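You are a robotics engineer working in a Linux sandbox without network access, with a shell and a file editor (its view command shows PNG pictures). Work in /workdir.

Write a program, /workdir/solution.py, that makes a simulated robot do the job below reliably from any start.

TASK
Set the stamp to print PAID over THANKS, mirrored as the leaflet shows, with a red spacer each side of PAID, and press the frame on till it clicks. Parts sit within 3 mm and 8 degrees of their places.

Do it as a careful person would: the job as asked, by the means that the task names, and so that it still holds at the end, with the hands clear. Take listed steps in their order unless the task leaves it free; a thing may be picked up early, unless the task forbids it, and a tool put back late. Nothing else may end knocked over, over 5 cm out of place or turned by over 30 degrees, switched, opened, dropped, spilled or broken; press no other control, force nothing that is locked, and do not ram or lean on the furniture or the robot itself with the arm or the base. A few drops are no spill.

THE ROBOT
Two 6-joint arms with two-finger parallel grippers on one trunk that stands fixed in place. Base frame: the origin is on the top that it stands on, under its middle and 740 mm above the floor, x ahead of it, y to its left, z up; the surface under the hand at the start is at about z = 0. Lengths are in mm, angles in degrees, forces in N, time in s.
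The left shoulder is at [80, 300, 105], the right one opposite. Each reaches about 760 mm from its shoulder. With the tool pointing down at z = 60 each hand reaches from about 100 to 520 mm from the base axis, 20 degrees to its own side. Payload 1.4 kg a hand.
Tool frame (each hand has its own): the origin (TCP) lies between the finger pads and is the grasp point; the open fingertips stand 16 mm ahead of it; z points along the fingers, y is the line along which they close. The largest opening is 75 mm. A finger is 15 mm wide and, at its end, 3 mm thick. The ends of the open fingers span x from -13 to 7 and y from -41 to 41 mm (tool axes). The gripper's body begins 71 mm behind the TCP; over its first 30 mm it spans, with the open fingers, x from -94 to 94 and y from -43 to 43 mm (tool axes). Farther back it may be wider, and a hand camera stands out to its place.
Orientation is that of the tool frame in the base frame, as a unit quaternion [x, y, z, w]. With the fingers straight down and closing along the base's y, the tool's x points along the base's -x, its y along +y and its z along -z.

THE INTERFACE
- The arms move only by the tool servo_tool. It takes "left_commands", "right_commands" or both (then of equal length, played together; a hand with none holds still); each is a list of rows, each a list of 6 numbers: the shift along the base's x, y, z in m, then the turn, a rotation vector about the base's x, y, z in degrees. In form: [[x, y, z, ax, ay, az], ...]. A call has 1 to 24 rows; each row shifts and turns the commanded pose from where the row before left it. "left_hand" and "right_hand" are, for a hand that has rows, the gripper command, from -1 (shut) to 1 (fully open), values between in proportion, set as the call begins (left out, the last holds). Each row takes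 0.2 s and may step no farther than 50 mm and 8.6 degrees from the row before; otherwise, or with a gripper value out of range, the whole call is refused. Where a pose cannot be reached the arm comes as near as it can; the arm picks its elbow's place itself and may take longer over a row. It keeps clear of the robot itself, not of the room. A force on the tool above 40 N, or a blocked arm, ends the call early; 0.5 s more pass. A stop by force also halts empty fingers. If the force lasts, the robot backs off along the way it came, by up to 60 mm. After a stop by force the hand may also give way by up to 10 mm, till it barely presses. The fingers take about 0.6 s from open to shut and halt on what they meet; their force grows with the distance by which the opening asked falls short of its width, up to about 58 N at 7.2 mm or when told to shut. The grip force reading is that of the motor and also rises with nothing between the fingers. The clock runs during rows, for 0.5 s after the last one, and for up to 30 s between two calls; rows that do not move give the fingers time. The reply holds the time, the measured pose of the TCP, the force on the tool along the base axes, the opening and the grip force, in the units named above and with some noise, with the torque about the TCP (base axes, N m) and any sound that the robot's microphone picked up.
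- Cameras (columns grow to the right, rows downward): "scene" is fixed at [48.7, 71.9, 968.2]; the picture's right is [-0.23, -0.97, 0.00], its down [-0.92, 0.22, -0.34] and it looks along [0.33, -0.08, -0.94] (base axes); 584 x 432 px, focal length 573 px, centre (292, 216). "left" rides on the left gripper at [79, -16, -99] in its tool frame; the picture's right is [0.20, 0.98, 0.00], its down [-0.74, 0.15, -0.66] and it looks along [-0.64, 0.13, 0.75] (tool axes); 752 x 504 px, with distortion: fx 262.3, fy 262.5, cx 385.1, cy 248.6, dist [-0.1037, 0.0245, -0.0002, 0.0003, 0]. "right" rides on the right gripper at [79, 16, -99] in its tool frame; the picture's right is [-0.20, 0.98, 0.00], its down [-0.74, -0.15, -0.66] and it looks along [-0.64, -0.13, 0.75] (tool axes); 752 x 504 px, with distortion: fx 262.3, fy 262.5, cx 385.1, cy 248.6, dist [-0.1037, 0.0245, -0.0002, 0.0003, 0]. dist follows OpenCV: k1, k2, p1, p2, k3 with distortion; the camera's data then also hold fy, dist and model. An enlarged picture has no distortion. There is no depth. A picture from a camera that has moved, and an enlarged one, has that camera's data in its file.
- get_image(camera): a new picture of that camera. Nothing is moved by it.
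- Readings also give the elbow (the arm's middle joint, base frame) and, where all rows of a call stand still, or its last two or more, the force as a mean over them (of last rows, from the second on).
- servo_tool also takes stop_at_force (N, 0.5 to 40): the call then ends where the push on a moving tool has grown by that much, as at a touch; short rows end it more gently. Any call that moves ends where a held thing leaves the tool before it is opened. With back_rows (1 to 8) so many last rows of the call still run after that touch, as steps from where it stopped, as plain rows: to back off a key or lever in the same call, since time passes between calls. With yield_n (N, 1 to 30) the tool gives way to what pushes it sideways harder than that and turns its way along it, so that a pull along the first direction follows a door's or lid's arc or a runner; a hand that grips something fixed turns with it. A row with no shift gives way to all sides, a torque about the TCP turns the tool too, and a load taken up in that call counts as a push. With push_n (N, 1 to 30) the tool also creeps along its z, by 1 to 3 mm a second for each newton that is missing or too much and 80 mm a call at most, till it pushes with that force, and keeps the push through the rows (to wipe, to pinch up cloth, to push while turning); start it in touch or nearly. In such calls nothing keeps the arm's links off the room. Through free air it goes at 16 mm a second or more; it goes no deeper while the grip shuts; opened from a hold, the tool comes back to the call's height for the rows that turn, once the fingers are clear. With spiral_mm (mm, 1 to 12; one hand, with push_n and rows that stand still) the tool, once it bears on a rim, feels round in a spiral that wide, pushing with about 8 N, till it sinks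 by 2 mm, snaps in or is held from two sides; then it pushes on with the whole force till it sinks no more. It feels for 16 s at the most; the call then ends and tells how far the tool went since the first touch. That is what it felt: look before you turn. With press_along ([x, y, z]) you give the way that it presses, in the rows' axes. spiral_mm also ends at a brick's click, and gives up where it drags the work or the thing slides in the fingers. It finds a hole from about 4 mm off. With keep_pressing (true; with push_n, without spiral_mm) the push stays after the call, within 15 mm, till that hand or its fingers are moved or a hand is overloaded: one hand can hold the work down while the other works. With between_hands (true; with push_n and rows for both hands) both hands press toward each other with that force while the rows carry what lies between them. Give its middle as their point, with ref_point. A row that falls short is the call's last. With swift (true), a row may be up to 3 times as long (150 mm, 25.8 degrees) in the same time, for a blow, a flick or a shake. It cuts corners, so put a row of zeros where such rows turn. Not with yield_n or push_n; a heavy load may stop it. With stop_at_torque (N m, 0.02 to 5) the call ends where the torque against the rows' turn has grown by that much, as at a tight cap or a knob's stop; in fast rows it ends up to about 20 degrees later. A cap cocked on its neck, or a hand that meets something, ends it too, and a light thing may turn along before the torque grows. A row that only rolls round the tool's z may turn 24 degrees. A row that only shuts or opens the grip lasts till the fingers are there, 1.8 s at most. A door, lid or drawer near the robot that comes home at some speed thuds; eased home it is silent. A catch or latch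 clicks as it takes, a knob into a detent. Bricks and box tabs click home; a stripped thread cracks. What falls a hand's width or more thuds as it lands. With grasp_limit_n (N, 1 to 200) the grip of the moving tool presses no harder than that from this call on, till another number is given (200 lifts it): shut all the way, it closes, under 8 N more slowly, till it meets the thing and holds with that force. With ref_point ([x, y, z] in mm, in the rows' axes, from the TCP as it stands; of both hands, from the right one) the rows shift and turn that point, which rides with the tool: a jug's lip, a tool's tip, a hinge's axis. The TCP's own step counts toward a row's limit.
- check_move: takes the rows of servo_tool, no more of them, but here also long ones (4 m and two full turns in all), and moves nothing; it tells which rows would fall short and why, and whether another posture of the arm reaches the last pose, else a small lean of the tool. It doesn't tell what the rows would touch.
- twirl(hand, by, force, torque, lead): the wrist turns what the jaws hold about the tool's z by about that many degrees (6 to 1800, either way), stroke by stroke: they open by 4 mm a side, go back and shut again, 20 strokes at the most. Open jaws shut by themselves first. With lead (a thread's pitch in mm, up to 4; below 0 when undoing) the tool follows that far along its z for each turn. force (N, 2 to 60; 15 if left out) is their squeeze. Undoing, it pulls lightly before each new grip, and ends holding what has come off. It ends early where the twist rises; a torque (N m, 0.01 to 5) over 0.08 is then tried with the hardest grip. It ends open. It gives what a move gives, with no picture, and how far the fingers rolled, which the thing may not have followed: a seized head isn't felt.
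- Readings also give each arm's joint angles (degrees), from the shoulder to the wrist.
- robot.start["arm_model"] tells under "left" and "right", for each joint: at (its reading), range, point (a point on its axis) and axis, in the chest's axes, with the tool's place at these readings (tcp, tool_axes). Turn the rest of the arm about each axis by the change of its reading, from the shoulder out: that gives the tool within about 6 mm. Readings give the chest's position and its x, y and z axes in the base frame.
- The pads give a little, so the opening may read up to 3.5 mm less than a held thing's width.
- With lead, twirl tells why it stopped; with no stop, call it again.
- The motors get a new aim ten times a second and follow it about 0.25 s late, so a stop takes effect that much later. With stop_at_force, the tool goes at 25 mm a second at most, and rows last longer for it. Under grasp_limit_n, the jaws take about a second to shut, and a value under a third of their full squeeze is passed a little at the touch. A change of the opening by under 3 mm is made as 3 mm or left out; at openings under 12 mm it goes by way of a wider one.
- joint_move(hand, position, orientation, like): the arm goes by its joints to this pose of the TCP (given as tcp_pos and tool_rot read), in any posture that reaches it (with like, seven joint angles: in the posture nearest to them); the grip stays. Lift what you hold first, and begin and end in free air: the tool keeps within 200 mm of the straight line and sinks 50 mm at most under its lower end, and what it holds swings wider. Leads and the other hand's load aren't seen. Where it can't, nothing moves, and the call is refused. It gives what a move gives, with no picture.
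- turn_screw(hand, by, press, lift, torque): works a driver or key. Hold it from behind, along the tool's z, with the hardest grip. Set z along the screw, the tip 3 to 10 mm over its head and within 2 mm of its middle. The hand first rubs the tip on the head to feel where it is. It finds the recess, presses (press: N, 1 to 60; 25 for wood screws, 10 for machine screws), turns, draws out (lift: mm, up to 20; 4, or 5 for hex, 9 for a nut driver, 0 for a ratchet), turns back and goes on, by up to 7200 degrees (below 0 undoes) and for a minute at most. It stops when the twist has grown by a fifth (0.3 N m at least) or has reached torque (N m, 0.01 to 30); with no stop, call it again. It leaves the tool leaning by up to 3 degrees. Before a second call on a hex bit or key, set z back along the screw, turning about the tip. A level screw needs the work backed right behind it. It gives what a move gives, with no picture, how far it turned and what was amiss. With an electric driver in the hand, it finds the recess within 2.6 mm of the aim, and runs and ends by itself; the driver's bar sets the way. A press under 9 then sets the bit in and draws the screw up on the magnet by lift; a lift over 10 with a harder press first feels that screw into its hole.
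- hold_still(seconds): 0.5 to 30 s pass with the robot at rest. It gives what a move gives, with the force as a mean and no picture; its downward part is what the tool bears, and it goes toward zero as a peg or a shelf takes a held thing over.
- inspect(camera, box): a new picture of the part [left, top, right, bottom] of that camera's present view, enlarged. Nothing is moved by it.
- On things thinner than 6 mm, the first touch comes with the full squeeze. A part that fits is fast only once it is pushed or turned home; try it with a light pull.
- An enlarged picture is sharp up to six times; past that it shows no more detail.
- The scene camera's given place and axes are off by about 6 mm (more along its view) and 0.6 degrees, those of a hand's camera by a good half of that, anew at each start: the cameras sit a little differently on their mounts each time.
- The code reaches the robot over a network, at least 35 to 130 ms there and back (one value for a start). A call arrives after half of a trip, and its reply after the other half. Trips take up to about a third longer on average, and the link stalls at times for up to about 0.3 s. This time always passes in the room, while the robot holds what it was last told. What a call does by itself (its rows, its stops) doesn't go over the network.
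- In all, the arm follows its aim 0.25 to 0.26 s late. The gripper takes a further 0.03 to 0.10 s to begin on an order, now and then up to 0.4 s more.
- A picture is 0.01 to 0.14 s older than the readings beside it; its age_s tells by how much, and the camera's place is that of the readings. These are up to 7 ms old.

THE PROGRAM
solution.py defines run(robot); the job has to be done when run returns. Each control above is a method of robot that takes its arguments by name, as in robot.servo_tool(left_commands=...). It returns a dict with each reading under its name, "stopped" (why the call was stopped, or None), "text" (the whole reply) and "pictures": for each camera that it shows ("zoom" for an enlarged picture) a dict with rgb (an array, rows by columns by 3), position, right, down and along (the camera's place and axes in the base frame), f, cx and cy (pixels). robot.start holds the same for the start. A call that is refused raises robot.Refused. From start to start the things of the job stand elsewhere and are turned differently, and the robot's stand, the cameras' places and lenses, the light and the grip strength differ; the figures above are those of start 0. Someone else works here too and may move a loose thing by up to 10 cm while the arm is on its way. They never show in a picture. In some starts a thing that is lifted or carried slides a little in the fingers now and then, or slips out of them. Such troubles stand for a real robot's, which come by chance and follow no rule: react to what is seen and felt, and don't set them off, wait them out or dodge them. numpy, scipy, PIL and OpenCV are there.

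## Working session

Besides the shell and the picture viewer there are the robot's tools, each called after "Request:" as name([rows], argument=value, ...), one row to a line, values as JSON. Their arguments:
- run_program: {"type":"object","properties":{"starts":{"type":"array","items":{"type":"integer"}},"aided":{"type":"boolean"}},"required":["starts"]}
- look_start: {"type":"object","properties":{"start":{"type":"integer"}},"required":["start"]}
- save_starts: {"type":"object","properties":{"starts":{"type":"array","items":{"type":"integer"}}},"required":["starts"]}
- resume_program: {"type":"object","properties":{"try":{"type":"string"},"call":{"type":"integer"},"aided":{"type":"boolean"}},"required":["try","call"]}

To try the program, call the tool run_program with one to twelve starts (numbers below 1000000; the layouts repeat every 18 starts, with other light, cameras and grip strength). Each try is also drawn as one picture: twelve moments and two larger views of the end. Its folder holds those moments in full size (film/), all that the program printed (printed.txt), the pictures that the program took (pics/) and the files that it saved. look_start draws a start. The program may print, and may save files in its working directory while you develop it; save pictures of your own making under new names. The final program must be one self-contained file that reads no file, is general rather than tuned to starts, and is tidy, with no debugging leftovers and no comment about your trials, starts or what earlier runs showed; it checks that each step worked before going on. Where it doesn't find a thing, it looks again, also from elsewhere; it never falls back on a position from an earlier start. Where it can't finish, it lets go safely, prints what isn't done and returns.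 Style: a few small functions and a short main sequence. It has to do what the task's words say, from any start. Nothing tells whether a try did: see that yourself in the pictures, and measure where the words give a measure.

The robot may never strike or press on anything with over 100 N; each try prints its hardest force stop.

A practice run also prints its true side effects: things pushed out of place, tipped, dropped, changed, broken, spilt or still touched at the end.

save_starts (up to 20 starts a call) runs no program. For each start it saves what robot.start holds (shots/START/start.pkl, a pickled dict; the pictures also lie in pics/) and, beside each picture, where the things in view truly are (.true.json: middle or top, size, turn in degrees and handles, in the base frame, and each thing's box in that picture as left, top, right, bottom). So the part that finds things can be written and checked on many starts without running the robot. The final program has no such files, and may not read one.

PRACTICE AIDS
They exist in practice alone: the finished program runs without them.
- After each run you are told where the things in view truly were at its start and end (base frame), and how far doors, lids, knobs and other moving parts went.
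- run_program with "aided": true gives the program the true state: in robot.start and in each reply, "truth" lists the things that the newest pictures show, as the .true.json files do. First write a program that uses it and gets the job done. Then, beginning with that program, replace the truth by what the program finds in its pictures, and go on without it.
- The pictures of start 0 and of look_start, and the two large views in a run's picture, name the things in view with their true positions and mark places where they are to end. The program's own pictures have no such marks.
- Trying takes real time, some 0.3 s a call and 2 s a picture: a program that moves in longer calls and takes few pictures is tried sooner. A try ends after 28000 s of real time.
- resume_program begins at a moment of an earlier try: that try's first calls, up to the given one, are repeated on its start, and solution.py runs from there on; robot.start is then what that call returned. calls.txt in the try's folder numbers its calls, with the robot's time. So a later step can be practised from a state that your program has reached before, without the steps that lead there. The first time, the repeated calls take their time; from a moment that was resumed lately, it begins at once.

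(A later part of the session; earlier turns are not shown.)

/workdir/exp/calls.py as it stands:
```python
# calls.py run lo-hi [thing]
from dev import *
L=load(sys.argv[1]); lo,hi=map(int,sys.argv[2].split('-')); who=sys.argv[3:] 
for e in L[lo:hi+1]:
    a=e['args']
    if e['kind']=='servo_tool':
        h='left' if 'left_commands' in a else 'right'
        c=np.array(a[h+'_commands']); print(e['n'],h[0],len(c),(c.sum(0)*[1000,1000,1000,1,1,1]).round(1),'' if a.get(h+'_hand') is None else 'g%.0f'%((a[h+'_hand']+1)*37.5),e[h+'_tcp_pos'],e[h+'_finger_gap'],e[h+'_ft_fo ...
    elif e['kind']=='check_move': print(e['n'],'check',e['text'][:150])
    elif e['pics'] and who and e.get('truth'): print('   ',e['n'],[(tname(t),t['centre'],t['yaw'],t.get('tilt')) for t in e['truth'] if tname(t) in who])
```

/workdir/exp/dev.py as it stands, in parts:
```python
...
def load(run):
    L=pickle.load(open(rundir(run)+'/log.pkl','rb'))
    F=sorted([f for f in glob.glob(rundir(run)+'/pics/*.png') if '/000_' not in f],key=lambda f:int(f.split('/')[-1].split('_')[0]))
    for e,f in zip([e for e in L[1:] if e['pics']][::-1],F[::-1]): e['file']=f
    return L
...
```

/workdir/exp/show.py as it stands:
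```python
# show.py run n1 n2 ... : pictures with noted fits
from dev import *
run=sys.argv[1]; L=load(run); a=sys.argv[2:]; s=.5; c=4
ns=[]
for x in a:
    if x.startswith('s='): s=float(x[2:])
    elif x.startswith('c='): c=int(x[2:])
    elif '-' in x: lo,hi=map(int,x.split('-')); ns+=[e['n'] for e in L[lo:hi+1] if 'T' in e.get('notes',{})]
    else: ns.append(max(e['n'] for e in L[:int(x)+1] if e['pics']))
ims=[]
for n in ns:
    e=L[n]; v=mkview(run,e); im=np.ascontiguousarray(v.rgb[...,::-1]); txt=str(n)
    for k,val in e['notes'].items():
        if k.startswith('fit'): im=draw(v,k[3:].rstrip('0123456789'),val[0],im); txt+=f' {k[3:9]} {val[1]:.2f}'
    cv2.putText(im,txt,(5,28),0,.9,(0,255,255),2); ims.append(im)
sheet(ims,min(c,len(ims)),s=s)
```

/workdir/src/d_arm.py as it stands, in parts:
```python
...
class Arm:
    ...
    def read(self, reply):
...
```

Request:
run_program(starts=[95,85,86,93,89,81,87,92,97,90,84,88], aided=true)

```text
start 95: the program ran to its end; ended at 1284 s after 1287 calls; force stops 0; side effects: none; picture: runs/028_start95/film.png
truly, at the start (base frame, mm): stamp mount middle [199.0, 235.0, 18.0], turned -32.0 degrees; blank spacer middle [380.0, -137.0, 11.0], turned 153.0 degrees; letter p block middle [162.0, -77.0, 21.0], turned 118.0 degrees; letter a block middle [197.0, -197.0, 8.0], turned -8.0 degrees; letter i block middle [-87.0, 45.0, 13.0], turned 82.0 degrees; letter d block middle [73.0, -58.0, 21.0], turned -21.0 degrees; blank spacer middle [209.0, 69.0, 19.0], turned -177.0 degrees; letter t block middle [87.0, 51.0, 21.0], turned 56.0 degrees; letter h block middle [309.0, -164.0, 21.0], turned 159.0 degrees; letter a block middle [168.0, 68.0, 21.0], turned -175.0 degrees; letter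 n block middle [266.0, 98.0, 8.0], turned 0.0 degrees; letter k block middle [340.0, -95.0, 21.0], turned 35.0 degrees; letter s block middle [85.0, 16.0, 21.0], turned -13.0 degrees; type frame middle [327.0, -14.0, 13.0], turned 92.0 degrees; stamp leaflet middle [482.0, 212.0, 133.0], turned -90.0 degrees; letter l block middle [215.0, -78.0, 21.0], turned 176.0 degrees
truly, at the end (base frame, mm): stamp mount middle [193.0, 147.0, 18.0], turned -31.0 degrees; blank spacer middle [230.0, 143.0, 37.0], turned -30.0 degrees; letter p block middle [218.0, 150.0, 39.0], turned -31.0 degrees; letter a block middle [190.0, 131.0, 39.0], turned -31.0 degrees; letter i block middle [194.0, 164.0, 39.0], turned -31.0 degrees; letter d block middle [182.0, 172.0, 39.0], turned -31.0 degrees; blank spacer middle [170.0, 179.0, 37.0], turned -31.0 degrees; letter t block middle [214.0, 116.0, 39.0], turned -30.0 degrees; letter h block middle [202.0, 123.0, 39.0], turned -31.0 degrees; letter a block middle [206.0, 157.0, 39.0], turned -31.0 degrees; letter n block middle [178.0, 138.0, 39.0], turned 149.0 degrees; letter k block middle [166.0, 145.0, 39.0], turned -31.0 degrees; letter s block middle [154.0, 152.0, 39.0], turned -31.0 degrees; type frame middle [193.0, 147.0, 40.0], turned -31.0 degrees; stamp leaflet middle [482.0, 212.0, 133.0], turned -90.0 degrees; letter l block middle [212.0, -79.0, 21.0], turned 176.0 degrees
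Done: the blocks are in and the frame has clicked.
calls 1288 cpu 209

start 85: the program ran to its end; ended at 1336 s after 1365 calls; force stops 0; side effects: none; picture: runs/028_start85/film.png
truly, at the start (base frame, mm): stamp mount middle [311.0, 120.0, 18.0], turned 174.0 degrees; blank spacer middle [443.0, -1.0, 19.0], turned -18.0 degrees; letter p block middle [343.0, -69.0, 21.0], turned -153.0 degrees; letter a block middle [457.0, -67.0, 21.0], turned -154.0 degrees; letter i block middle [259.0, -251.0, 8.0], turned 30.0 degrees; letter d block middle [283.0, -249.0, 13.0], turned 141.0 degrees; blank spacer middle [329.0, -110.0, 19.0], turned -106.0 degrees; letter t block middle [201.0, -59.0, 7.0], turned -102.0 degrees; letter h block middle [332.0, -235.0, 13.0], turned 79.0 degrees; letter a block middle [413.0, -89.0, 21.0], turned -180.0 degrees; letter n block middle [365.0, -184.0, 21.0], turned -174.0 degrees; letter k block middle [416.0, -199.0, 21.0], turned -17.0 degrees; letter s block middle [80.0, -50.0, 13.0], turned -88.0 degrees; type frame middle [500.0, -179.0, 13.0], turned 11.0 degrees; letter l block middle [365.0, -128.0, 21.0], turned 176.0 degrees; type board middle [370.0, -100.0, 4.0], turned -90.0 degrees
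truly, at the end (base frame, mm): stamp mount middle [311.0, 120.0, 18.0], turned 174.0 degrees; blank spacer middle [277.0, 139.0, 37.0], turned 174.0 degrees; letter p block middle [333.0, 133.0, 39.0], turned -6.0 degrees; letter a block middle [315.0, 104.0, 39.0], turned -6.0 degrees; letter i block middle [305.0, 136.0, 39.0], turned 174.0 degrees; letter d block middle [291.0, 138.0, 39.0], turned -6.0 degrees; blank spacer middle [347.0, 131.0, 37.0], turned 175.0 degrees; letter t block middle [343.0, 101.0, 39.0], turned -6.0 degrees; letter h block middle [329.0, 103.0, 39.0], turned 174.0 degrees; letter a block middle [319.0, 135.0, 39.0], turned -6.0 degrees; letter n block middle [301.0, 105.0, 39.0], turned -6.0 degrees; letter k block middle [287.0, 107.0, 39.0], turned -6.0 degrees; letter s block middle [274.0, 108.0, 39.0], turned 174.0 degrees; type frame middle [311.0, 120.0, 40.0], turned 174.0 degrees; letter l block middle [365.0, -128.0, 21.0], turned 176.0 degrees; type board middle [370.0, -100.0, 4.0], turned -90.0 degrees
Done: the blocks are in and the frame has clicked.
calls 1366 cpu 212

start 86: the program ran to its end; ended at 1421 s after 1396 calls; force stops 0; side effects: none; picture: runs/028_start86/film.png
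truly, at the start (base frame, mm): stamp mount middle [208.0, 153.0, 18.0], turned 149.0 degrees; blank spacer middle [322.0, -192.0, 19.0], turned -159.0 degrees; letter p block middle [425.0, 52.0, 7.0], turned -164.0 degrees; letter a block middle [283.0, -221.0, 21.0], turned -100.0 degrees; letter i block middle [116.0, -187.0, 13.0], turned 136.0 degrees; letter d block middle [184.0, -166.0, 21.0], turned 76.0 degrees; blank spacer middle [281.0, -126.0, 19.0], turned 109.0 degrees; letter t block middle [129.0, -67.0, 13.0], turned 87.0 degrees; letter h block middle [338.0, -64.0, 21.0], turned -75.0 degrees; letter a block middle [376.0, -221.0, 21.0], turned 111.0 degrees; letter n block middle [446.0, -191.0, 21.0], turned 29.0 degrees; letter k block middle [411.0, -243.0, 7.0], turned -14.0 degrees; letter s block middle [79.0, -69.0, 13.0], turned 1.0 degrees; type frame middle [408.0, -71.0, 13.0], turned -67.0 degrees; stamp leaflet middle [580.0, 193.0, 133.0], turned -89.0 degrees; letter l block middle [315.0, -128.0, 21.0], turned 176.0 degrees
truly, at the end (base frame, mm): stamp mount middle [207.0, 153.0, 18.0], turned 149.0 degrees; blank spacer middle [245.0, 149.0, 37.0], turned -31.0 degrees; letter p block middle [233.0, 156.0, 39.0], turned -31.0 degrees; letter a block middle [221.0, 163.0, 39.0], turned -31.0 degrees; letter i block middle [209.0, 170.0, 39.0], turned -31.0 degrees; letter d block middle [197.0, 177.0, 39.0], turned -31.0 degrees; blank spacer middle [185.0, 184.0, 37.0], turned 149.0 degrees; letter t block middle [229.0, 122.0, 39.0], turned -31.0 degrees; letter h block middle [217.0, 129.0, 39.0], turned -31.0 degrees; letter a block middle [205.0, 136.0, 39.0], turned -31.0 degrees; letter n block middle [193.0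, 143.0, 39.0], turned 149.0 degrees; letter k block middle [181.0, 150.0, 39.0], turned -31.0 degrees; letter s block middle [169.0, 158.0, 39.0], turned -31.0 degrees; type frame middle [207.0, 153.0, 40.0], turned 149.0 degrees; letter l block middle [315.0, -126.0, 21.0], turned 176.0 degrees; type board middle [320.0, -98.0, 4.0], turned -90.0 degrees
Done: the blocks are in and the frame has clicked.
calls 1397 cpu 181

start 93: the program ran to its end; ended at 1925 s after 1887 calls; force stops 1, the hardest at 40 N; side effects: none; picture: runs/028_start93/film.png
truly, at the start (base frame, mm): stamp mount middle [329.0, 18.0, 18.0], turned 166.0 degrees; blank spacer middle [508.0, -320.0, 19.0], turned 174.0 degrees; letter p block middle [349.0, -190.0, 21.0], turned 70.0 degrees; letter a block middle [430.0, -255.0, 21.0], turned 35.0 degrees; letter i block middle [289.0, -344.0, 13.0], turned -69.0 degrees; blank spacer middle [406.0, -52.0, 7.0], turned -85.0 degrees; letter t block middle [76.0, -134.0, 13.0], turned 82.0 degrees; letter h block middle [350.0, -323.0, 21.0], turned 115.0 degrees; letter a block middle [499.0, -102.0, 21.0], turned 22.0 degrees; letter n block middle [452.0, -299.0, 21.0], turned -28.0 degrees; letter k block middle [399.0, -219.0, 21.0], turned -176.0 degrees; letter s block middle [174.0, -88.0, 13.0], turned 60.0 degrees; type frame middle [485.0, -200.0, 13.0], turned -90.0 degrees; letter l block middle [365.0, -228.0, 21.0], turned 176.0 degrees; type board middle [370.0, -200.0, 4.0], turned -90.0 degrees; letter e block middle [310.0, -172.0, 21.0], turned -91.0 degrees
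truly, at the end (base frame, mm): stamp mount middle [329.0, 18.0, 18.0], turned 166.0 degrees; blank spacer middle [299.0, 42.0, 37.0], turned 165.0 degrees; letter p block middle [353.0, 28.0, 39.0], turned -15.0 degrees; letter a block middle [332.0, 1.0, 39.0], turned -15.0 degrees; letter i block middle [326.0, 35.0, 39.0], turned 165.0 degrees; letter d block middle [312.0, 38.0, 39.0], turned -15.0 degrees; blank spacer middle [368.0, 24.0, 37.0], turned 165.0 degrees; letter t block middle [359.0, -6.0, 39.0], turned -15.0 degrees; letter h block middle [346.0, -2.0, 39.0], turned 165.0 degrees; letter a block middle [339.0, 32.0, 39.0], turned -15.0 degrees; letter n block middle [318.0, 5.0, 39.0], turned 165.0 degrees; letter k block middle [304.0, 8.0, 39.0], turned -15.0 degrees; letter s block middle [291.0, 12.0, 39.0], turned 165.0 degrees; type frame middle [329.0, 18.0, 40.0], turned -15.0 degrees; letter l block middle [365.0, -228.0, 21.0], turned 175.0 degrees; letter e block middle [310.0, -172.0, 21.0], turned -92.0 degrees
Done: the blocks are in and the frame has clicked.
calls 1888 cpu 337

start 89: the program ran to its end; ended at 1603 s after 1444 calls; force stops 0; side effects: none; picture: runs/028_start89/film.png
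truly, at the start (base frame, mm): stamp mount middle [348.0, 37.0, 18.0], turned 5.0 degrees; blank spacer middle [396.0, -309.0, 19.0], turned 48.0 degrees; letter p block middle [433.0, -121.0, 21.0], turned -135.0 degrees; letter a block middle [497.0, -107.0, 21.0], turned 54.0 degrees; letter i block middle [285.0, -135.0, 21.0], turned -45.0 degrees; letter d block middle [120.0, -172.0, 13.0], turned 105.0 degrees; blank spacer middle [340.0, -54.0, 7.0], turned 7.0 degrees; letter t block middle [44.0, -113.0, 13.0], turned -37.0 degrees; letter h block middle [453.0, -76.0, 21.0], turned 106.0 degrees; letter a block middle [511.0, -324.0, 21.0], turned -22.0 degrees; letter n block middle [365.0, -98.0, 21.0], turned 53.0 degrees; letter k block middle [452.0, -344.0, 7.0], turned 22.0 degrees; letter s block middle [224.0, -86.0, 21.0], turned 119.0 degrees; type frame middle [513.0, -224.0, 13.0], turned 65.0 degrees; letter l block middle [365.0, -228.0, 21.0], turned 176.0 degrees; type board middle [370.0, -200.0, 4.0], turned -90.0 degrees
truly, at the end (base frame, mm): stamp mount middle [347.0, 37.0, 18.0], turned 4.0 degrees; blank spacer middle [310.0, 50.0, 37.0], turned -176.0 degrees; letter p block middle [366.0, 54.0, 39.0], turned 4.0 degrees; letter a block middle [352.0, 53.0, 39.0], turned 5.0 degrees; letter i block middle [338.0, 52.0, 39.0], turned 4.0 degrees; letter d block middle [324.0, 51.0, 39.0], turned 4.0 degrees; blank spacer middle [380.0, 55.0, 37.0], turned 4.0 degrees; letter t block middle [382.0, 24.0, 39.0], turned 5.0 degrees; letter h block middle [369.0, 23.0, 39.0], turned -175.0 degrees; letter a block middle [355.0, 22.0, 39.0], turned 5.0 degrees; letter n block middle [341.0, 21.0, 39.0], turned -175.0 degrees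; letter k block middle [327.0, 20.0, 39.0], turned 5.0 degrees; letter s block middle [313.0, 19.0, 39.0], turned -175.0 degrees; type frame middle [347.0, 37.0, 40.0], turned -175.0 degrees; letter l block middle [366.0, -229.0, 21.0], turned 176.0 degrees; letter e block middle [311.0, -173.0, 21.0], turned -91.0 degrees
Done: the blocks are in and the frame has clicked.
calls 1445 cpu 231

start 81: the program ran to its end; ended at 1070 s after 1068 calls; force stops 1, the hardest at 40 N; side effects: none; picture: runs/028_start81/film.png
truly, at the start (base frame, mm): stamp mount middle [285.0, 198.0, 18.0], turned 58.0 degrees; blank spacer middle [302.0, -17.0, 19.0], turned 77.0 degrees; letter p block middle [452.0, -138.0, 21.0], turned -35.0 degrees; letter i block middle [80.0, 30.0, 13.0], turned -42.0 degrees; letter d block middle [138.0, -51.0, 13.0], turned -135.0 degrees; blank spacer middle [269.0, 62.0, 19.0], turned -34.0 degrees; letter t block middle [174.0, 55.0, 21.0], turned -75.0 degrees; letter h block middle [402.0, -171.0, 21.0], turned -53.0 degrees; letter a block middle [355.0, -164.0, 21.0], turned 33.0 degrees; letter n block middle [430.0, 61.0, 21.0], turned -165.0 degrees; letter s block middle [33.0, -160.0, 13.0], turned 42.0 degrees; type frame middle [435.0, -50.0, 13.0], turned -90.0 degrees; stamp leaflet middle [570.0, 220.0, 133.0], turned -90.0 degrees; letter l block middle [315.0, -78.0, 21.0], turned 176.0 degrees; type board middle [320.0, -50.0, 4.0], turned -90.0 degrees; letter e block middle [260.0, -22.0, 21.0], turned -91.0 degrees
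truly, at the end (base frame, mm): stamp mount middle [285.0, 198.0, 18.0], turned 58.0 degrees; blank spacer middle [290.0, 235.0, 37.0], turned -122.0 degrees; letter p block middle [283.0, 223.0, 39.0], turned 58.0 degrees; letter a block middle [275.0, 211.0, 39.0], turned 58.0 degrees; letter i block middle [268.0, 200.0, 39.0], turned -122.0 degrees; letter d block middle [261.0, 188.0, 39.0], turned 58.0 degrees; blank spacer middle [253.0, 176.0, 37.0], turned 58.0 degrees; letter t block middle [316.0, 219.0, 39.0], turned 58.0 degrees; letter h block middle [309.0, 207.0, 39.0], turned -122.0 degrees; letter a block middle [302.0, 195.0, 39.0], turned 58.0 degrees; letter n block middle [294.0, 183.0, 39.0], turned -122.0 degrees; letter k block middle [287.0, 171.0, 39.0], turned 58.0 degrees; letter s block middle [279.0, 159.0, 39.0], turned 58.0 degrees; type frame middle [285.0, 198.0, 40.0], turned 58.0 degrees; letter l block middle [314.0, -78.0, 21.0], turned 175.0 degrees; stamp leaflet middle [570.0, 220.0, 133.0], turned -90.0 degrees
Done: the blocks are in and the frame has clicked.
calls 1069 cpu 165

start 87: the program ran to its end; ended at 1572 s after 1545 calls; force stops 0; side effects: none; picture: runs/028_start87/film.png
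truly, at the start (base frame, mm): stamp mount middle [346.0, 146.0, 18.0], turned -14.0 degrees; blank spacer middle [460.0, 16.0, 19.0], turned -116.0 degrees; letter p block middle [383.0, 51.0, 7.0], turned 90.0 degrees; letter a block middle [310.0, -13.0, 21.0], turned 16.0 degrees; letter i block middle [303.0, -246.0, 13.0], turned -62.0 degrees; letter d block middle [40.0, -162.0, 13.0], turned 15.0 degrees; blank spacer middle [326.0, -137.0, 19.0], turned 15.0 degrees; letter t block middle [193.0, -27.0, 7.0], turned -2.0 degrees; letter h block middle [464.0, -67.0, 21.0], turned -40.0 degrees; letter a block middle [424.0, -221.0, 21.0], turned 32.0 degrees; letter n block middle [428.0, -23.0, 21.0], turned 112.0 degrees; letter k block middle [232.0, 21.0, 21.0], turned 8.0 degrees; letter s block middle [158.0, -13.0, 13.0], turned -37.0 degrees; type frame middle [509.0, -154.0, 13.0], turned -127.0 degrees; letter l block middle [365.0, -128.0, 21.0], turned 176.0 degrees; stamp leaflet middle [627.0, 285.0, 133.0], turned -90.0 degrees
truly, at the end (base frame, mm): stamp mount middle [346.0, 146.0, 18.0], turned -14.0 degrees; blank spacer middle [315.0, 170.0, 37.0], turned 166.0 degrees; letter p block middle [369.0, 156.0, 39.0], turned -14.0 degrees; letter a block middle [356.0, 159.0, 39.0], turned -14.0 degrees; letter i block middle [342.0, 163.0, 39.0], turned -14.0 degrees; letter d block middle [328.0, 166.0, 39.0], turned -14.0 degrees; blank spacer middle [384.0, 152.0, 37.0], turned 166.0 degrees; letter t block middle [376.0, 122.0, 39.0], turned -14.0 degrees; letter h block middle [363.0, 126.0, 39.0], turned -14.0 degrees; letter a block middle [349.0, 129.0, 39.0], turned -14.0 degrees; letter n block middle [335.0, 133.0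, 39.0], turned -14.0 degrees; letter k block middle [321.0, 136.0, 39.0], turned -14.0 degrees; letter s block middle [307.0, 140.0, 39.0], turned -14.0 degrees; type frame middle [346.0, 146.0, 40.0], turned -14.0 degrees; letter l block middle [365.0, -128.0, 21.0], turned 176.0 degrees; type board middle [370.0, -100.0, 4.0], turned -90.0 degrees
Done: the blocks are in and the frame has clicked.
calls 1546 cpu 266

start 92: the program ran to its end; ended at 1580 s after 1496 calls; force stops 0; side effects: none; picture: runs/028_start92/film.png
truly, at the start (base frame, mm): stamp mount middle [293.0, 79.0, 18.0], turned 55.0 degrees; blank spacer middle [419.0, -58.0, 19.0], turned -141.0 degrees; letter p block middle [426.0, -201.0, 21.0], turned 59.0 degrees; letter a block middle [416.0, -141.0, 21.0], turned -171.0 degrees; letter d block middle [153.0, -272.0, 13.0], turned -146.0 degrees; blank spacer middle [346.0, -295.0, 7.0], turned -110.0 degrees; letter t block middle [302.0, -198.0, 21.0], turned -62.0 degrees; letter h block middle [364.0, -220.0, 21.0], turned -12.0 degrees; letter n block middle [547.0, -270.0, 8.0], turned -93.0 degrees; letter k block middle [310.0, -234.0, 21.0], turned -83.0 degrees; letter s block middle [301.0, -37.0, 21.0], turned 64.0 degrees; type frame middle [506.0, -166.0, 13.0], turned 175.0 degrees; letter l block middle [365.0, -178.0, 21.0], turned 176.0 degrees; type board middle [370.0, -150.0, 4.0], turned -90.0 degrees; letter e block middle [310.0, -122.0, 21.0], turned -91.0 degrees; stamp leaflet middle [629.0, 147.0, 133.0], turned -91.0 degrees
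truly, at the end (base frame, mm): stamp mount middle [293.0, 79.0, 18.0], turned 54.0 degrees; blank spacer middle [327.0, 99.0, 37.0], turned -126.0 degrees; letter p block middle [294.0, 53.0, 39.0], turned -126.0 degrees; letter a block middle [277.0, 83.0, 39.0], turned -126.0 degrees; letter i block middle [310.0, 76.0, 39.0], turned 54.0 degrees; letter d block middle [319.0, 87.0, 39.0], turned -126.0 degrees; blank spacer middle [286.0, 42.0, 37.0], turned -126.0 degrees; letter t block middle [261.0, 60.0, 39.0], turned -126.0 degrees; letter h block middle [269.0, 71.0, 39.0], turned 54.0 degrees; letter a block middle [302.0, 65.0, 39.0], turned -126.0 degrees; letter n block middle [285.0, 94.0, 39.0], turned 54.0 degrees; letter k block middle [293.0, 106.0, 39.0], turned -126.0 degrees; letter s block middle [302.0, 117.0, 39.0], turned 55.0 degrees; type frame middle [293.0, 79.0, 40.0], turned -126.0 degrees; letter l block middle [365.0, -178.0, 21.0], turned 175.0 degrees; letter e block middle [310.0, -122.0, 21.0], turned -91.0 degrees
Done: the blocks are in and the frame has clicked.
calls 1497 cpu 239

start 97: the program ran to its end; ended at 1548 s after 1477 calls; force stops 0; side effects: none; picture: runs/028_start97/film.png
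truly, at the start (base frame, mm): stamp mount middle [267.0, 72.0, 18.0], turned 92.0 degrees; blank spacer middle [418.0, -139.0, 19.0], turned -92.0 degrees; letter p block middle [474.0, -269.0, 21.0], turned 27.0 degrees; letter a block middle [347.0, -297.0, 7.0], turned 175.0 degrees; letter i block middle [245.0, -293.0, 7.0], turned -23.0 degrees; letter d block middle [202.0, -145.0, 7.0], turned -97.0 degrees; blank spacer middle [433.0, -74.0, 19.0], turned 142.0 degrees; letter t block middle [160.0, -49.0, 13.0], turned 32.0 degrees; letter h block middle [514.0, -228.0, 21.0], turned 167.0 degrees; letter a block middle [471.0, -63.0, 21.0], turned 78.0 degrees; letter n block middle [422.0, -240.0, 21.0], turned -95.0 degrees; letter k block middle [420.0, -298.0, 8.0], turned -170.0 degrees; letter s block middle [273.0, -204.0, 21.0], turned 107.0 degrees; type frame middle [485.0, -150.0, 13.0], turned -90.0 degrees; stamp leaflet middle [544.0, 224.0, 133.0], turned -107.0 degrees; letter l block middle [365.0, -178.0, 21.0], turned 176.0 degrees
truly, at the end (base frame, mm): stamp mount middle [267.0, 72.0, 18.0], turned 92.0 degrees; blank spacer middle [284.0, 39.0, 37.0], turned -88.0 degrees; letter p block middle [283.0, 53.0, 39.0], turned -88.0 degrees; letter a block middle [251.0, 65.0, 39.0], turned -88.0 degrees; letter i block middle [282.0, 81.0, 39.0], turned 92.0 degrees; letter d block middle [281.0, 95.0, 39.0], turned -88.0 degrees; blank spacer middle [281.0, 109.0, 37.0], turned 92.0 degrees; letter t block middle [253.0, 37.0, 39.0], turned -88.0 degrees; letter h block middle [252.0, 51.0, 39.0], turned -88.0 degrees; letter a block middle [282.0, 67.0, 39.0], turned -88.0 degrees; letter n block middle [251.0, 79.0, 39.0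], turned -88.0 degrees; letter k block middle [250.0, 93.0, 39.0], turned -88.0 degrees; letter s block middle [250.0, 107.0, 39.0], turned 92.0 degrees; type frame middle [267.0, 72.0, 40.0], turned -88.0 degrees; letter l block middle [364.0, -180.0, 21.0], turned 176.0 degrees; letter e block middle [308.0, -124.0, 21.0], turned -91.0 degrees
Done: the blocks are in and the frame has clicked.
calls 1478 cpu 293

start 90: the program ran to its end; ended at 742 s after 638 calls; force stops 0; side effects: none; picture: runs/028_start90/film.png
truly, at the start (base frame, mm): stamp mount middle [336.0, 84.0, 18.0], turned -28.0 degrees; blank spacer middle [388.0, 0.0, 7.0], turned -9.0 degrees; letter p block middle [489.0, 3.0, 7.0], turned -168.0 degrees; letter a block middle [477.0, -249.0, 21.0], turned -79.0 degrees; letter i block middle [263.0, -268.0, 21.0], turned 28.0 degrees; letter d block middle [88.0, -117.0, 13.0], turned 53.0 degrees; blank spacer middle [484.0, -65.0, 19.0], turned 79.0 degrees; letter t block middle [111.0, -45.0, 13.0], turned 151.0 degrees; letter h block middle [408.0, -270.0, 21.0], turned 86.0 degrees; letter a block middle [389.0, -59.0, 21.0], turned 76.0 degrees; letter n block middle [314.0, -183.0, 21.0], turned -108.0 degrees; letter k block middle [341.0, -99.0, 21.0], turned 35.0 degrees; letter s block middle [162.0, -233.0, 13.0], turned 100.0 degrees; type frame middle [454.0, -128.0, 13.0], turned 1.0 degrees; letter l block middle [365.0, -178.0, 21.0], turned 176.0 degrees; type board middle [370.0, -150.0, 4.0], turned -90.0 degrees
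truly, at the end (base frame, mm): stamp mount middle [423.0, 44.0, 18.0], turned -28.0 degrees; blank spacer middle [388.0, 0.0, 7.0], turned -9.0 degrees; letter p block middle [489.0, 3.0, 7.0], turned -168.0 degrees; letter a block middle [477.0, -249.0, 21.0], turned -79.0 degrees; letter i block middle [424.0, 61.0, 39.0], turned 152.0 degrees; letter d block middle [411.0, 68.0, 39.0], turned -28.0 degrees; blank spacer middle [399.0, 74.0, 37.0], turned 152.0 degrees; letter t block middle [111.0, -45.0, 13.0], turned 151.0 degrees; letter h block middle [408.0, -270.0, 21.0], turned 86.0 degrees; letter a block middle [436.0, 54.0, 39.0], turned -28.0 degrees; letter n block middle [314.0, -183.0, 21.0], turned -108.0 degrees; letter k block middle [341.0, -99.0, 21.0], turned 35.0 degrees; letter s block middle [162.0, -233.0, 13.0], turned 100.0 degrees; type frame middle [454.0, -128.0, 13.0], turned 1.0 degrees; letter l block middle [365.0, -178.0, 21.0], turned 176.0 degrees; letter e block middle [310.0, -122.0, 21.0], turned -91.0 degrees
Not done: the unread block is not where it was. Still to go in: P, spacer, S, K, N, A, H, T, frame.
calls 639 cpu 169

start 84: the program ran to its end; ended at 1326 s after 1260 calls; force stops 0; side effects: none; picture: runs/028_start84/film.png
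truly, at the start (base frame, mm): stamp mount middle [268.0, 209.0, 18.0], turned -77.0 degrees; blank spacer middle [414.0, -95.0, 19.0], turned 155.0 degrees; letter p block middle [431.0, 17.0, 21.0], turned 139.0 degrees; letter a block middle [334.0, -125.0, 21.0], turned -134.0 degrees; letter i block middle [181.0, -19.0, 13.0], turned -120.0 degrees; letter d block middle [232.0, -18.0, 21.0], turned -173.0 degrees; blank spacer middle [543.0, -70.0, 7.0], turned -7.0 degrees; letter t block middle [232.0, -91.0, 21.0], turned 76.0 degrees; letter h block middle [345.0, 43.0, 8.0], turned 5.0 degrees; letter a block middle [426.0, -182.0, 21.0], turned 80.0 degrees; letter n block middle [314.0, -6.0, 21.0], turned 37.0 degrees; letter k block middle [485.0, -34.0, 21.0], turned 111.0 degrees; letter s block middle [289.0, -245.0, 13.0], turned 154.0 degrees; type frame middle [515.0, -169.0, 13.0], turned 154.0 degrees; letter l block middle [365.0, -128.0, 21.0], turned 176.0 degrees; type board middle [370.0, -100.0, 4.0], turned -90.0 degrees
truly, at the end (base frame, mm): stamp mount middle [268.0, 210.0, 18.0], turned -77.0 degrees; blank spacer middle [275.0, 248.0, 37.0], turned -77.0 degrees; letter p block middle [288.0, 194.0, 39.0], turned -77.0 degrees; letter a block middle [285.0, 207.0, 39.0], turned -77.0 degrees; letter i block middle [281.0, 221.0, 39.0], turned -77.0 degrees; letter d block middle [278.0, 235.0, 39.0], turned -77.0 degrees; blank spacer middle [291.0, 180.0, 37.0], turned -77.0 degrees; letter t block middle [261.0, 173.0, 39.0], turned -77.0 degrees; letter h block middle [257.0, 186.0, 39.0], turned 103.0 degrees; letter a block middle [254.0, 200.0, 39.0], turned -77.0 degrees; letter n block middle [251.0, 214.0,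 39.0], turned -77.0 degrees; letter k block middle [248.0, 227.0, 39.0], turned -77.0 degrees; letter s block middle [245.0, 241.0, 39.0], turned -77.0 degrees; type frame middle [268.0, 210.0, 40.0], turned -77.0 degrees; letter l block middle [365.0, -130.0, 21.0], turned 176.0 degrees; type board middle [370.0, -102.0, 4.0], turned -89.0 degrees
Done: the blocks are in and the frame has clicked.
calls 1261 cpu 171

start 88: the program ran to its end; ended at 1609 s after 1510 calls; force stops 0; side effects: none; picture: runs/028_start88/film.png
truly, at the start (base frame, mm): stamp mount middle [352.0, 128.0, 18.0], turned 49.0 degrees; blank spacer middle [407.0, -71.0, 19.0], turned 170.0 degrees; letter p block middle [473.0, 15.0, 21.0], turned -56.0 degrees; letter a block middle [434.0, -29.0, 21.0], turned 39.0 degrees; letter i block middle [198.0, -214.0, 7.0], turned 94.0 degrees; letter d block middle [251.0, -144.0, 21.0], turned 169.0 degrees; blank spacer middle [360.0, 45.0, 7.0], turned -107.0 degrees; letter t block middle [295.0, -217.0, 21.0], turned -97.0 degrees; letter h block middle [507.0, -209.0, 21.0], turned 47.0 degrees; letter a block middle [344.0, -65.0, 21.0], turned 136.0 degrees; letter n block middle [414.0, -126.0, 21.0], turned 51.0 degrees; letter k block middle [326.0, -201.0, 21.0], turned 84.0 degrees; letter s block middle [154.0, -228.0, 13.0], turned 109.0 degrees; type frame middle [510.0, -127.0, 13.0], turned 134.0 degrees; letter l block middle [365.0, -128.0, 21.0], turned 176.0 degrees; stamp leaflet middle [625.0, 253.0, 133.0], turned -89.0 degrees
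truly, at the end (base frame, mm): stamp mount middle [352.0, 128.0, 18.0], turned 49.0 degrees; blank spacer middle [316.0, 111.0, 37.0], turned 49.0 degrees; letter p block middle [353.0, 153.0, 39.0], turned 49.0 degrees; letter a block middle [367.0, 122.0, 39.0], turned 49.0 degrees; letter i block middle [335.0, 132.0, 39.0], turned -131.0 degrees; letter d block middle [326.0, 121.0, 39.0], turned 49.0 degrees; blank spacer middle [363.0, 163.0, 37.0], turned -131.0 degrees; letter t block middle [386.0, 143.0, 39.0], turned 49.0 degrees; letter h block middle [377.0, 132.0, 39.0], turned -131.0 degrees; letter a block middle [344.0, 142.0, 39.0], turned 49.0 degrees; letter n block middle [358.0, 111.0, 39.0], turned -131.0 degrees; letter k block middle [349.0, 101.0, 39.0], turned 49.0 degrees; letter s block middle [340.0, 90.0, 39.0], turned -131.0 degrees; type frame middle [352.0, 128.0, 40.0], turned -131.0 degrees; letter l block middle [365.0, -131.0, 21.0], turned 176.0 degrees; type board middle [370.0, -103.0, 4.0], turned -89.0 degrees
Done: the blocks are in and the frame has clicked.
calls 1511 cpu 243
```

```bash
cd /workdir/exp; grep -E "SETBACK|take|things|follow" ../runs/028_start90/dbg.txt | cut -c1-360; for s in 95 85 86 93 89 81 87 92 97 84 88; do echo "== $s"; grep -E "SETBACK" ../runs/028_start$s/dbg.txt | cut -c1-100; done; python - <<'E'
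import pickle
for s in (93,81):
  L=pickle.load(open(f'../runs/028_start{s}/log.pkl','rb'))
  for e in L:
    if e.get('stopped'): print(s,e['n'],e['stopped'][:70],e['left_tcp_pos'],e['right_tcp_pos'],e['left_ft_force'],e['right_ft_force'], list(e['args']))
E
```

```text
94 things L[370, -181, 18] frame[457, -127, 12] N[306, -183, 20] I[264, -257, 19] spacer[385, 3, 7]* E[308, -127, 19] K[338, -102, 23] mount[419, 52, 38] spacer[481, -62, 21] A[386, -60, 23] A[478, -249, 22] unread block[480, 3, 15]* H[408, -273, 22] S[159, -224, 9] D[79, -110, 9] T[109, -47, 15]
108 take right spacer 483.9 -55.2  21.3 | 1.0
153 take left spacer 176.3  11.0  12.6 | 1.0
202 take left D  82.4 -122.1  17.2 | 1.0
244 take left D 270.9 351.3  11.9 | 1.0
292 take right I 264.9 -266.4  19.2 | 1.0
335 take left I 157.6  10.2  14.6 | 1.0
383 take right A 386.9 -45.8  22.3 | 1.0
428 take left A 158.2  10.5  15.4 | 1.0
482 SETBACK the unread block is not where it was
499 take right unread block 486.2  12.7  10.5 | -0.0
500 SETBACK the right hand has no grip on the unread block
515 SETBACK the unread block is not where it was
530 SETBACK the unread block is not where it was
545 SETBACK the unread block is not where it was
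558 SETBACK the unread block is not where it was
575 SETBACK the P is not where it was
590 SETBACK the unread block is not where it was
605 SETBACK the unread block is not where it was
621 SETBACK the unread block is not where it was
636 SETBACK the unread block is not where it was
== 95
== 85
1273 SETBACK the frame has moved in the fingers
== 86
== 93
624 SETBACK the spacer is not in the fingers
1226 SETBACK the T is not in the fingers
1307 SETBACK the unread block is not in the fingers
1701 SETBACK the frame did not click
1741 SETBACK the mount is not where it was
1834 SETBACK the frame did not click
== 89
308 SETBACK the unread block is not where it was
1231 SETBACK the right hand did not get down to the T
== 81
277 SETBACK the A is not where it was
511 SETBACK the S is not where it was
== 87
199 SETBACK the D is not where it was
1298 SETBACK the left hand did not get down to the frame
1411 SETBACK the frame did not click
1443 SETBACK the frame did not click
== 92
210 SETBACK the right hand did not get down to the D
221 SETBACK the left arm has no way there
373 SETBACK the unread block is not where it was
== 97
213 SETBACK the unread block is not where it was
1405 SETBACK the frame is not where it was
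== 84
697 SETBACK the K has moved in the fingers
== 88
355 SETBACK the left hand did not get down to the unread block
783 SETBACK the S is not in the fingers
1470 SETBACK the frame did not click
93 624 stopped in row 7 (right hand): the held thing left the tool; the comma [264.9, 353.2, 122.5] [213.1, -4.7, 73.1] [0.2, 0.5, 0.1] [1.4, 3.5, 0.2] ['right_commands']
93 1226 stopped in row 12 (left hand): the held thing left the tool; the comma [295.5, 182.1, 99.4] [262.8, -352.9, 127.7] [-1.2, -0.8, 0.2] [-0.5, 0.3, -0.3] ['left_commands']
93 1307 stopped in row 8 (left hand): the held thing left the tool; the comman [292.2, 286.8, 89.2] [262.9, -352.8, 127.7] [2.4, 0.2, 0.5] [0.5, 0.1, 0.2] ['left_commands']
93 1881 stopped in row 2 (left hand): the force on the tool passed its limit a [333.2, 32.2, 16.5] [264.4, -354.3, 129.4] [0.4, -0.6, 0.0] [0.4, -1.2, -1.1] ['left_hand', 'left_commands']
81 122 stopped in row 1 (left hand): the force on the tool passed its limit a [268.5, 50.0, 38.9] [262.9, -353.5, 125.2] [-0.2, 0.4, 1.4] [-1.0, 0.0, -0.4] ['left_hand', 'left_commands']
```

```bash
cd /workdir/exp; awk '$1>=1660' ../runs/028_start93/dbg.txt | grep -v find | cut -c1-140; python calls.py 28:93 1872-1887 | cut -c1-200; python show.py 28:90 474-482 494-499 510-515 s=.4 c=5
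```

```text
1663 grip   0.7   0.2   0.2  -0.3   0.0   0.0 |
1666 load frame   2.0   0.3  13.2 |   0.1  -0.3   0.1  -0.7   0.5   0.1 | 0.79 56.9 
1670 load frame   2.2   0.2  13.1 |  -0.0  -0.0   0.1   0.2   0.3   0.1 | 0.71 56.9 
1673 align   3.0   2.5   2.6   0.5  -0.1   1.2 |   0.3   0.0  -0.2 |
1675 align  -3.6  -2.7  -1.2  -0.7   0.1  -0.5 |  -1.4   1.2  -0.6 |
1677 align   1.0  -1.1   0.9  -0.8  -0.1   0.1 |   0.5   0.2   0.5 |
1679 align   3.2  -0.7  -1.4   0.9  -0.7  -0.1 |  -3.3   1.7  -0.9 |
1681 align   1.4  -0.3  -2.7   1.1  -0.4   0.0 |  -2.2   2.1  -1.3 |
1683 align  -0.6  -1.2  -4.1   0.7  -0.3   0.5 |   0.7  -0.6  -0.1 |
1685 align  -1.4  -0.9  -3.3   0.8   0.2   0.2 |  -0.4   0.3  -1.3 |
1687 align  -0.4   0.5   1.0   0.3   0.0  -0.2 |  -0.7  -1.2   0.3 |
1687 cap  -0.7   0.5  21.0   0.3   0.0  -0.2 |  -0.7  -1.2   0.3 |
1689 cap  -0.3   0.5  19.0   0.3   0.1  -0.3 |   3.3  -2.7   0.3 |
1691 cap   0.4  -0.1  17.7   0.1   0.2  -0.3 |  -0.7   0.0   0.8 |
1693 cap   0.7   0.0  14.4   0.2   0.2  -0.2 |   1.0   1.2   0.3 |
1695 cap  -0.1   0.3   9.3  -0.5  -0.1   0.1 |   0.3  -0.5   0.0 |
1697 cap   1.0   0.7   4.9  -0.5  -0.9   0.4 |   1.1  -0.2  -0.2 |
1698 press 8   2.1  -0.2  -1.3  -0.8  -1.8   0.4 |   0.8  -0.7   7.6 | 
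1699 press 16   2.2  -0.1  -1.8  -1.2  -2.5   0.4 |  -0.9   0.3  14.2 | 
1700 press 24   2.3   0.3  -2.2  -1.6  -3.5   0.3 |  -3.3   1.6  22.0 | 
1701 press 30   1.9  -0.0  -5.1  -1.7  -3.8   0.3 |  -3.3   2.5  28.7 | 
1701 SETBACK the frame did not click
1708 load frame   2.2   0.3  12.9 |   0.1   0.2   0.2  -0.2   2.5  -0.0 | 0.74 56.9 
1712 load frame   2.2   0.1  12.8 |   0.0   0.0  -0.1   0.5   0.1   0.1 | 0.72 56.9 
1715 align  -0.6   0.1   3.0   0.4  -0.2   0.2 |   1.2   0.3   0.4 |
1717 align  -2.4  -1.4  -0.3  -0.5  -0.4  -0.1 |  -0.5   1.6  -0.6 |
1719 align   0.3  -1.2  -0.3   0.2   0.1  -0.4 |  -1.2   0.1  -1.7 |
1721 align   0.6  -1.0  -0.6   0.2  -0.2   0.0 |   0.3   0.0   0.3 |
1723 align   0.8  -1.0  -1.1   0.3  -0.6   0.5 |  -0.6   0.2   0.1 |
1725 align  -0.8  -0.1  -1.5   0.4  -0.2   0.2 |  -1.1   1.2  -0.4 |
1727 align   0.1  -0.6  -1.2   0.3  -0.2   0.3 |  -0.7   0.6  -0.2 |
1729 align   0.7  -0.2  -0.1  -0.2   0.0  -0.4 |  -0.3  -0.4  -0.6 |
1731 align   0.5   0.0  -0.0  -0.2   0.0  -0.4 |  -3.2   2.0  -2.6 |
1731 cap   0.2   0.0  20.0  -0.2   0.0  -0.4 |  -3.2   2.0  -2.6 |
1733 cap  -0.8   0.1  19.4  -0.2   0.3  -0.5 |   0.0   0.1  -0.6 |
1735 cap  -0.4  -0.1  17.5  -0.1   0.3  -0.5 |  -0.8   0.4   0.0 |
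1737 cap   1.2  -0.3  11.8  -0.6  -0.4  -0.2 |   0.4  -0.4  -0.4 |
1739 cap   1.8  -0.2  11.0  -1.0  -0.5  -0.3 |   2.4  -2.0   2.9 |
1741 follow failed mount 0.43
1741 SETBACK the mount is not where it was
1748 load frame   2.1   0.3  12.8 |   0.2   0.1  -0.0  -0.5  -0.1  -0.2 | 0.73 56.9 
1753 load frame   2.2   0.2  12.7 |  -0.1  -0.1   0.2  -0.1   0.1   0.0 | 0.77 56.9 
1782 take left frame 251.4 190.6   6.3 | 1.0
1794 grip   0.9   0.1   1.2  -0.2  -0.1   0.1 |
1797 load frame   2.0   0.2  13.4 |  -0.3  -0.2  -0.1  -0.6   0.5   0.3 | 0.74 56.9 
1801 load frame   2.1   0.2  13.3 |  -0.2  -0.0  -0.3   0.2   0.3  -0.1 | 0.73 56.9 
1804 align   1.1  -0.5   4.8   0.2  -0.1   0.1 |   0.6  -0.4   0.3 |
1806 align  -2.3  -1.3  -0.3  -0.7   0.2   0.2 |   1.1  -0.9  -0.1 |
1808 align   0.0   0.1  -1.6   0.6  -0.2   0.0 |  -1.1   0.3  -2.1 |
1810 align   1.5  -1.0   0.0   0.8  -0.5  -0.3 |  -0.5   0.7  -0.1 |
1812 align  -0.6  -0.6  -3.7   0.6  -0.0  -0.1 |   1.3  -1.7  -0.7 |
1814 align  -0.4  -0.3  -3.2   0.4   0.2   0.2 |   1.8  -1.5  -0.9 |
1816 align  -0.7  -0.1  -1.3   0.3   0.2   0.2 |   0.1   0.1  -1.3 |
1818 align  -1.0  -1.1   0.4   0.2   0.1   0.3 |   0.2   0.2  -0.4 |
1820 align  -0.3   0.3   0.8   0.3  -0.1  -0.4 |   2.0  -0.9  -0.6 |
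1820 cap  -0.5   0.3  20.8   0.3  -0.1  -0.4 |   2.0  -0.9  -0.6 |
1822 cap   0.5   0.3  19.6   0.0  -0.3  -0.4 |   0.1  -0.7   0.1 |
1824 cap   0.3   1.0  16.6   0.2  -0.3  -0.1 |  -1.8   1.0  -0.4 |
1826 cap   1.9   0.7  12.7   0.3  -0.9   0.0 |   0.5   0.1   0.4 |
1828 cap   1.8   0.9   7.7   0.1  -1.5   0.7 |   0.0  -0.3   0.5 |
1830 cap   1.2   0.5   3.7  -0.5  -1.5   0.2 |   0.7  -0.2   0.2 |
1831 press 8   2.7  -0.2  -1.4  -0.6  -2.7   0.2 |   0.4  -0.7   7.5 | 
1832 press 16   2.6  -0.3  -1.7  -1.0  -3.3   0.2 |   0.4  -0.2  13.1 | 
1833 press 24   3.1  -0.2  -2.3  -1.4  -4.4   0.2 |  -1.7   1.3  23.8 | 
1834 press 30   2.6   0.3  -5.9  -1.3  -4.7   0.2 |  -3.2   2.6  28.9 | 
1834 SETBACK the frame did not click
1841 load frame   2.2   0.2  12.7 |  -0.1  -0.0   0.6  -0.3   3.8  -0.2 | 0.74 56.9 
1845 load frame   2.2   0.2  12.7 |   0.6   0.3  -0.2   0.4   0.0   0.1 | 0.72 56.9 
1848 align   0.5  -1.3   3.4   0.6  -0.3  -0.5 |   0.1   0.2   0.5 |
1850 align  -3.0   0.6  -1.2  -0.6   0.1   0.1 |   0.3   0.2   0.8 |
1852 align   0.8  -2.0  -1.6  -0.2   0.0   0.3 |   1.4  -0.5   0.3 |
1854 align   0.5  -1.6   3.7  -0.2   0.1  -0.3 |   1.3  -0.8   0.5 |
1856 align   0.1  -0.8   1.0   0.1   0.3  -0.1 |  -0.4   0.2   0.8 |
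1858 align  -0.6   0.3  -3.7   0.6   0.5  -0.0 |   1.4  -2.7   0.4 |
1860 align  -0.5   1.2  -3.2   0.7  -0.1   0.3 |   0.1  -0.8  -0.8 |
1862 align   0.4   1.4  -2.7   1.0  -0.1   0.6 |   0.0  -1.0  -0.4 |
1864 align  -1.0   0.2   0.3   0.4   0.2  -0.4 |  -0.9  -0.1  -1.3 |
1866 align  -0.2  -0.8   2.3  -0.2  -0.1  -0.4 |   0.0  -0.6  -0.4 |
1866 cap  -0.4  -0.8  22.3  -0.2  -0.1  -0.4 |   0.0  -0.6  -0.4 |
1868 cap   0.1  -1.0  20.7  -0.6  -0.3  -0.6 |   0.0  -1.4   0.3 |
1870 cap   0.1  -0.3  16.8  -0.5  -0.3  -0.7 |   0.6  -1.1   0.0 |
1872 cap   0.6   0.1  14.3  -0.8  -0.8  -0.6 |   1.2  -0.6   2.1 |
1874 cap  -0.1   0.2   9.8  -0.8  -1.1  -0.3 |   0.2  -0.9  -0.6 |
1876 cap   2.3  -0.1   5.5  -1.3  -1.6  -0.2 |   0.2  -0.5   0.6 |
1877 press 8   2.5  -0.3  -0.6  -1.5  -2.3  -0.2 |  -1.1  -0.4   6.8 | 
1878 press 16   2.6  -0.3  -1.5  -2.0  -3.2  -0.1 |  -2.6   0.9  14.4 | 
1879 press 24   3.2   0.0  -3.6  -2.3  -4.0  -0.3 |  -5.1   2.3  22.2 | 
1880 press 30   2.6  -0.3  -8.5  -2.3  -4.3  -0.4 |  -6.4   3.4  27.6 | snap
1885 closed   0.8   0.0  -0.5   0.5   0.3  -0.1 | 0.8258083779153413
1873 l 2 [-0.5  0.  -4.   0.  -0.  -0. ]  [332.6, 33.0, 59.2] 56.9 [0.2, -0.9, -0.6]  
1875 l 2 [-0.1 -0.1 -4.   0.  -0.  -0. ]  [332.3, 32.4, 56.9] 56.9 [0.2, -0.5, 0.6]  
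1877 l 12 [0. 0. 0. 0. 0. 0.]  [332.7, 32.2, 50.6] 56.9 [-1.1, -0.4, 6.8]  
1878 l 12 [0. 0. 0. 0. 0. 0.]  [332.6, 32.3, 49.7] 56.9 [-2.6, 0.9, 14.4]  
1879 l 12 [0. 0. 0. 0. 0. 0.]  [333.1, 32.6, 47.5] 57.1 [-5.1, 2.3, 22.2]  
1880 l 12 [0. 0. 0. 0. 0. 0.]  [332.3, 32.5, 42.6] 57.1 [-6.4, 3.4, 27.6]  ['heard: snap']
1881 l 5 [0. 0. 0. 0. 0. 0.] g66 [333.2, 32.2, 16.5] 66.1 [0.4, -0.6, 0.0] stopped in row 2 (left hand): the force on the tool passed its limit at 40 N (the readings are from after the stop); the comm
1882 l 3 [ 0.  0. 45.  0. -0. -0.]  [333.4, 30.6, 55.7] 66.1 [-0.1, -0.1, -1.8]  
1883 check every row is in reach
1884 l 8 [37.4 -8.2 44.   3.5  3.4  0.7] g75 [372.7, 22.0, 104.5] 75.1 [-2.3, 0.3, 0.5]  
1886 check every row is in reach
1887 l 16 [-110.2  332.3   20.1   -0.2   15.8   29.2] g75 [263.8, 356.4, 124.0] 75.1 [0.6, 0.3, -0.4]  
```

View /workdir/pics/m.png

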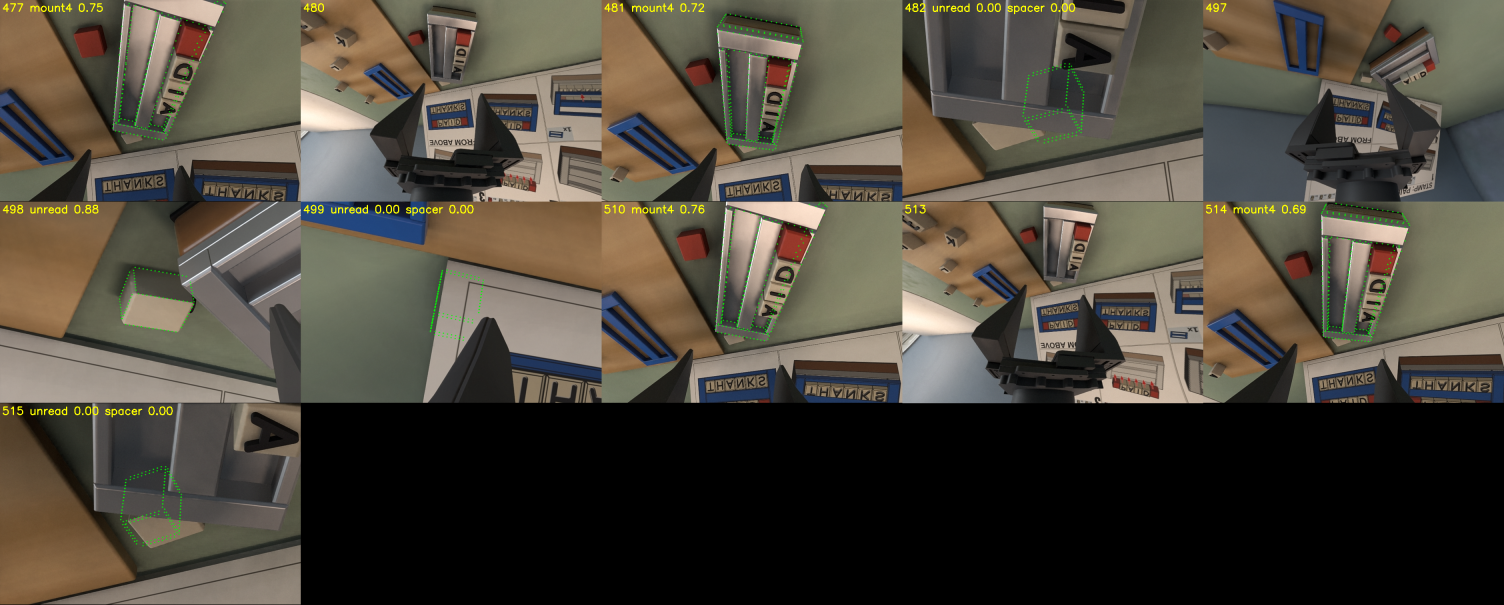

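```bash
cd /workdir/exp; python - <<'E'
import glob,pickle,numpy as np
for d in sorted(glob.glob('/workdir/runs/02[2-8]*')):
    try: ls=open(d+'/dbg.txt').read().splitlines()
    except: continue
    L=None; cur=[]
    for i,l in enumerate(ls):
        w=l.replace('|','').split()
        if len(w)>1 and w[1]=='press':
            if w[2]=='8': cur=[]; prev=ls[i-1].replace('|','').split()[2:8]; ld=[x for x in ls[:i] if ' load frame' in x][-1].split()[3:6]
            cur.append(w)
            if 'snap' in l or w[2]=='30':
                L=L or pickle.load(open(d+'/log.pkl','rb')); e=L[int(w[0])]; p=np.array(e['left_tcp_pos']); 
                print(d[-11:],'SNAP' if 'snap' in l else 'fail',w[2].rjust(2),'r%d'%np.hypot(p[0]-60,p[1]-300),'ld',ld[0].rjust(4),ld[2],'pre',*[x.rjust(4) for x in prev],'| 8:',*[x.rjust(4) for x in cur[0][3:9]],'| end',*[x.rjust(4) for x in w[3:12]],e['left_wrist_torque'])
E
```

```text
Traceback (most recent call last):
  File "<stdin>", line 9, in <module>
IndexError: list index out of range
```

```bash
cd /workdir/exp; cat > t42.py <<'E'
import glob,pickle,numpy as np,sys
for d in sorted(glob.glob('/workdir/runs/'+sys.argv[1]+'*')):
    try: ls=open(d+'/dbg.txt').read().splitlines()
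    except: continue
    L=None; cur=[]
    for i,l in enumerate(ls):
        w=l.replace('|','').split()
        if len(w)>1 and w[1]=='press':
            if ' press' not in ls[i-1]: cur=[]; prev=ls[i-1].replace('|','').split()[2:8]; ld=[x for x in ls[:i] if ' load frame' in x][-1].split()[3:6]
            cur.append(w)
            if 'snap' in l or ' press' not in ls[min(i+1,len(ls)-1)]:
                L=L or pickle.load(open(d+'/log.pkl','rb')); e=L[int(w[0])]; p=np.array(e['left_tcp_pos']); 
                print(d[-11:].replace('_start',':'),'SNAP' if 'snap' in l else 'fail',w[2].rjust(2),'r%d'%np.hypot(p[0]-60,p[1]-300),'ld',ld[0].rjust(4),ld[2],'pre',*[x.rjust(4) for x in prev],'| 8:',*[x.rjust(4) for x in cur[0][3:9]],'| end',*[x.rjust(4) for x in w[3:8]],w[11])
E
python t42.py '02[3-8]'
```

```text
Traceback (most recent call last):
  File "/workdir/exp/t42.py", line 9, in <module>
    if ' press' not in ls[i-1]: cur=[]; prev=ls[i-1].replace('|','').split()[2:8]; ld=[x for x in ls[:i] if ' load frame' in x][-1].split()[3:6]
                                                                                      ~~~~~~~~~~~~~~~~~~~~~~~~~~~~~~~~~~~~~~~~~^^^^
IndexError: list index out of range
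```

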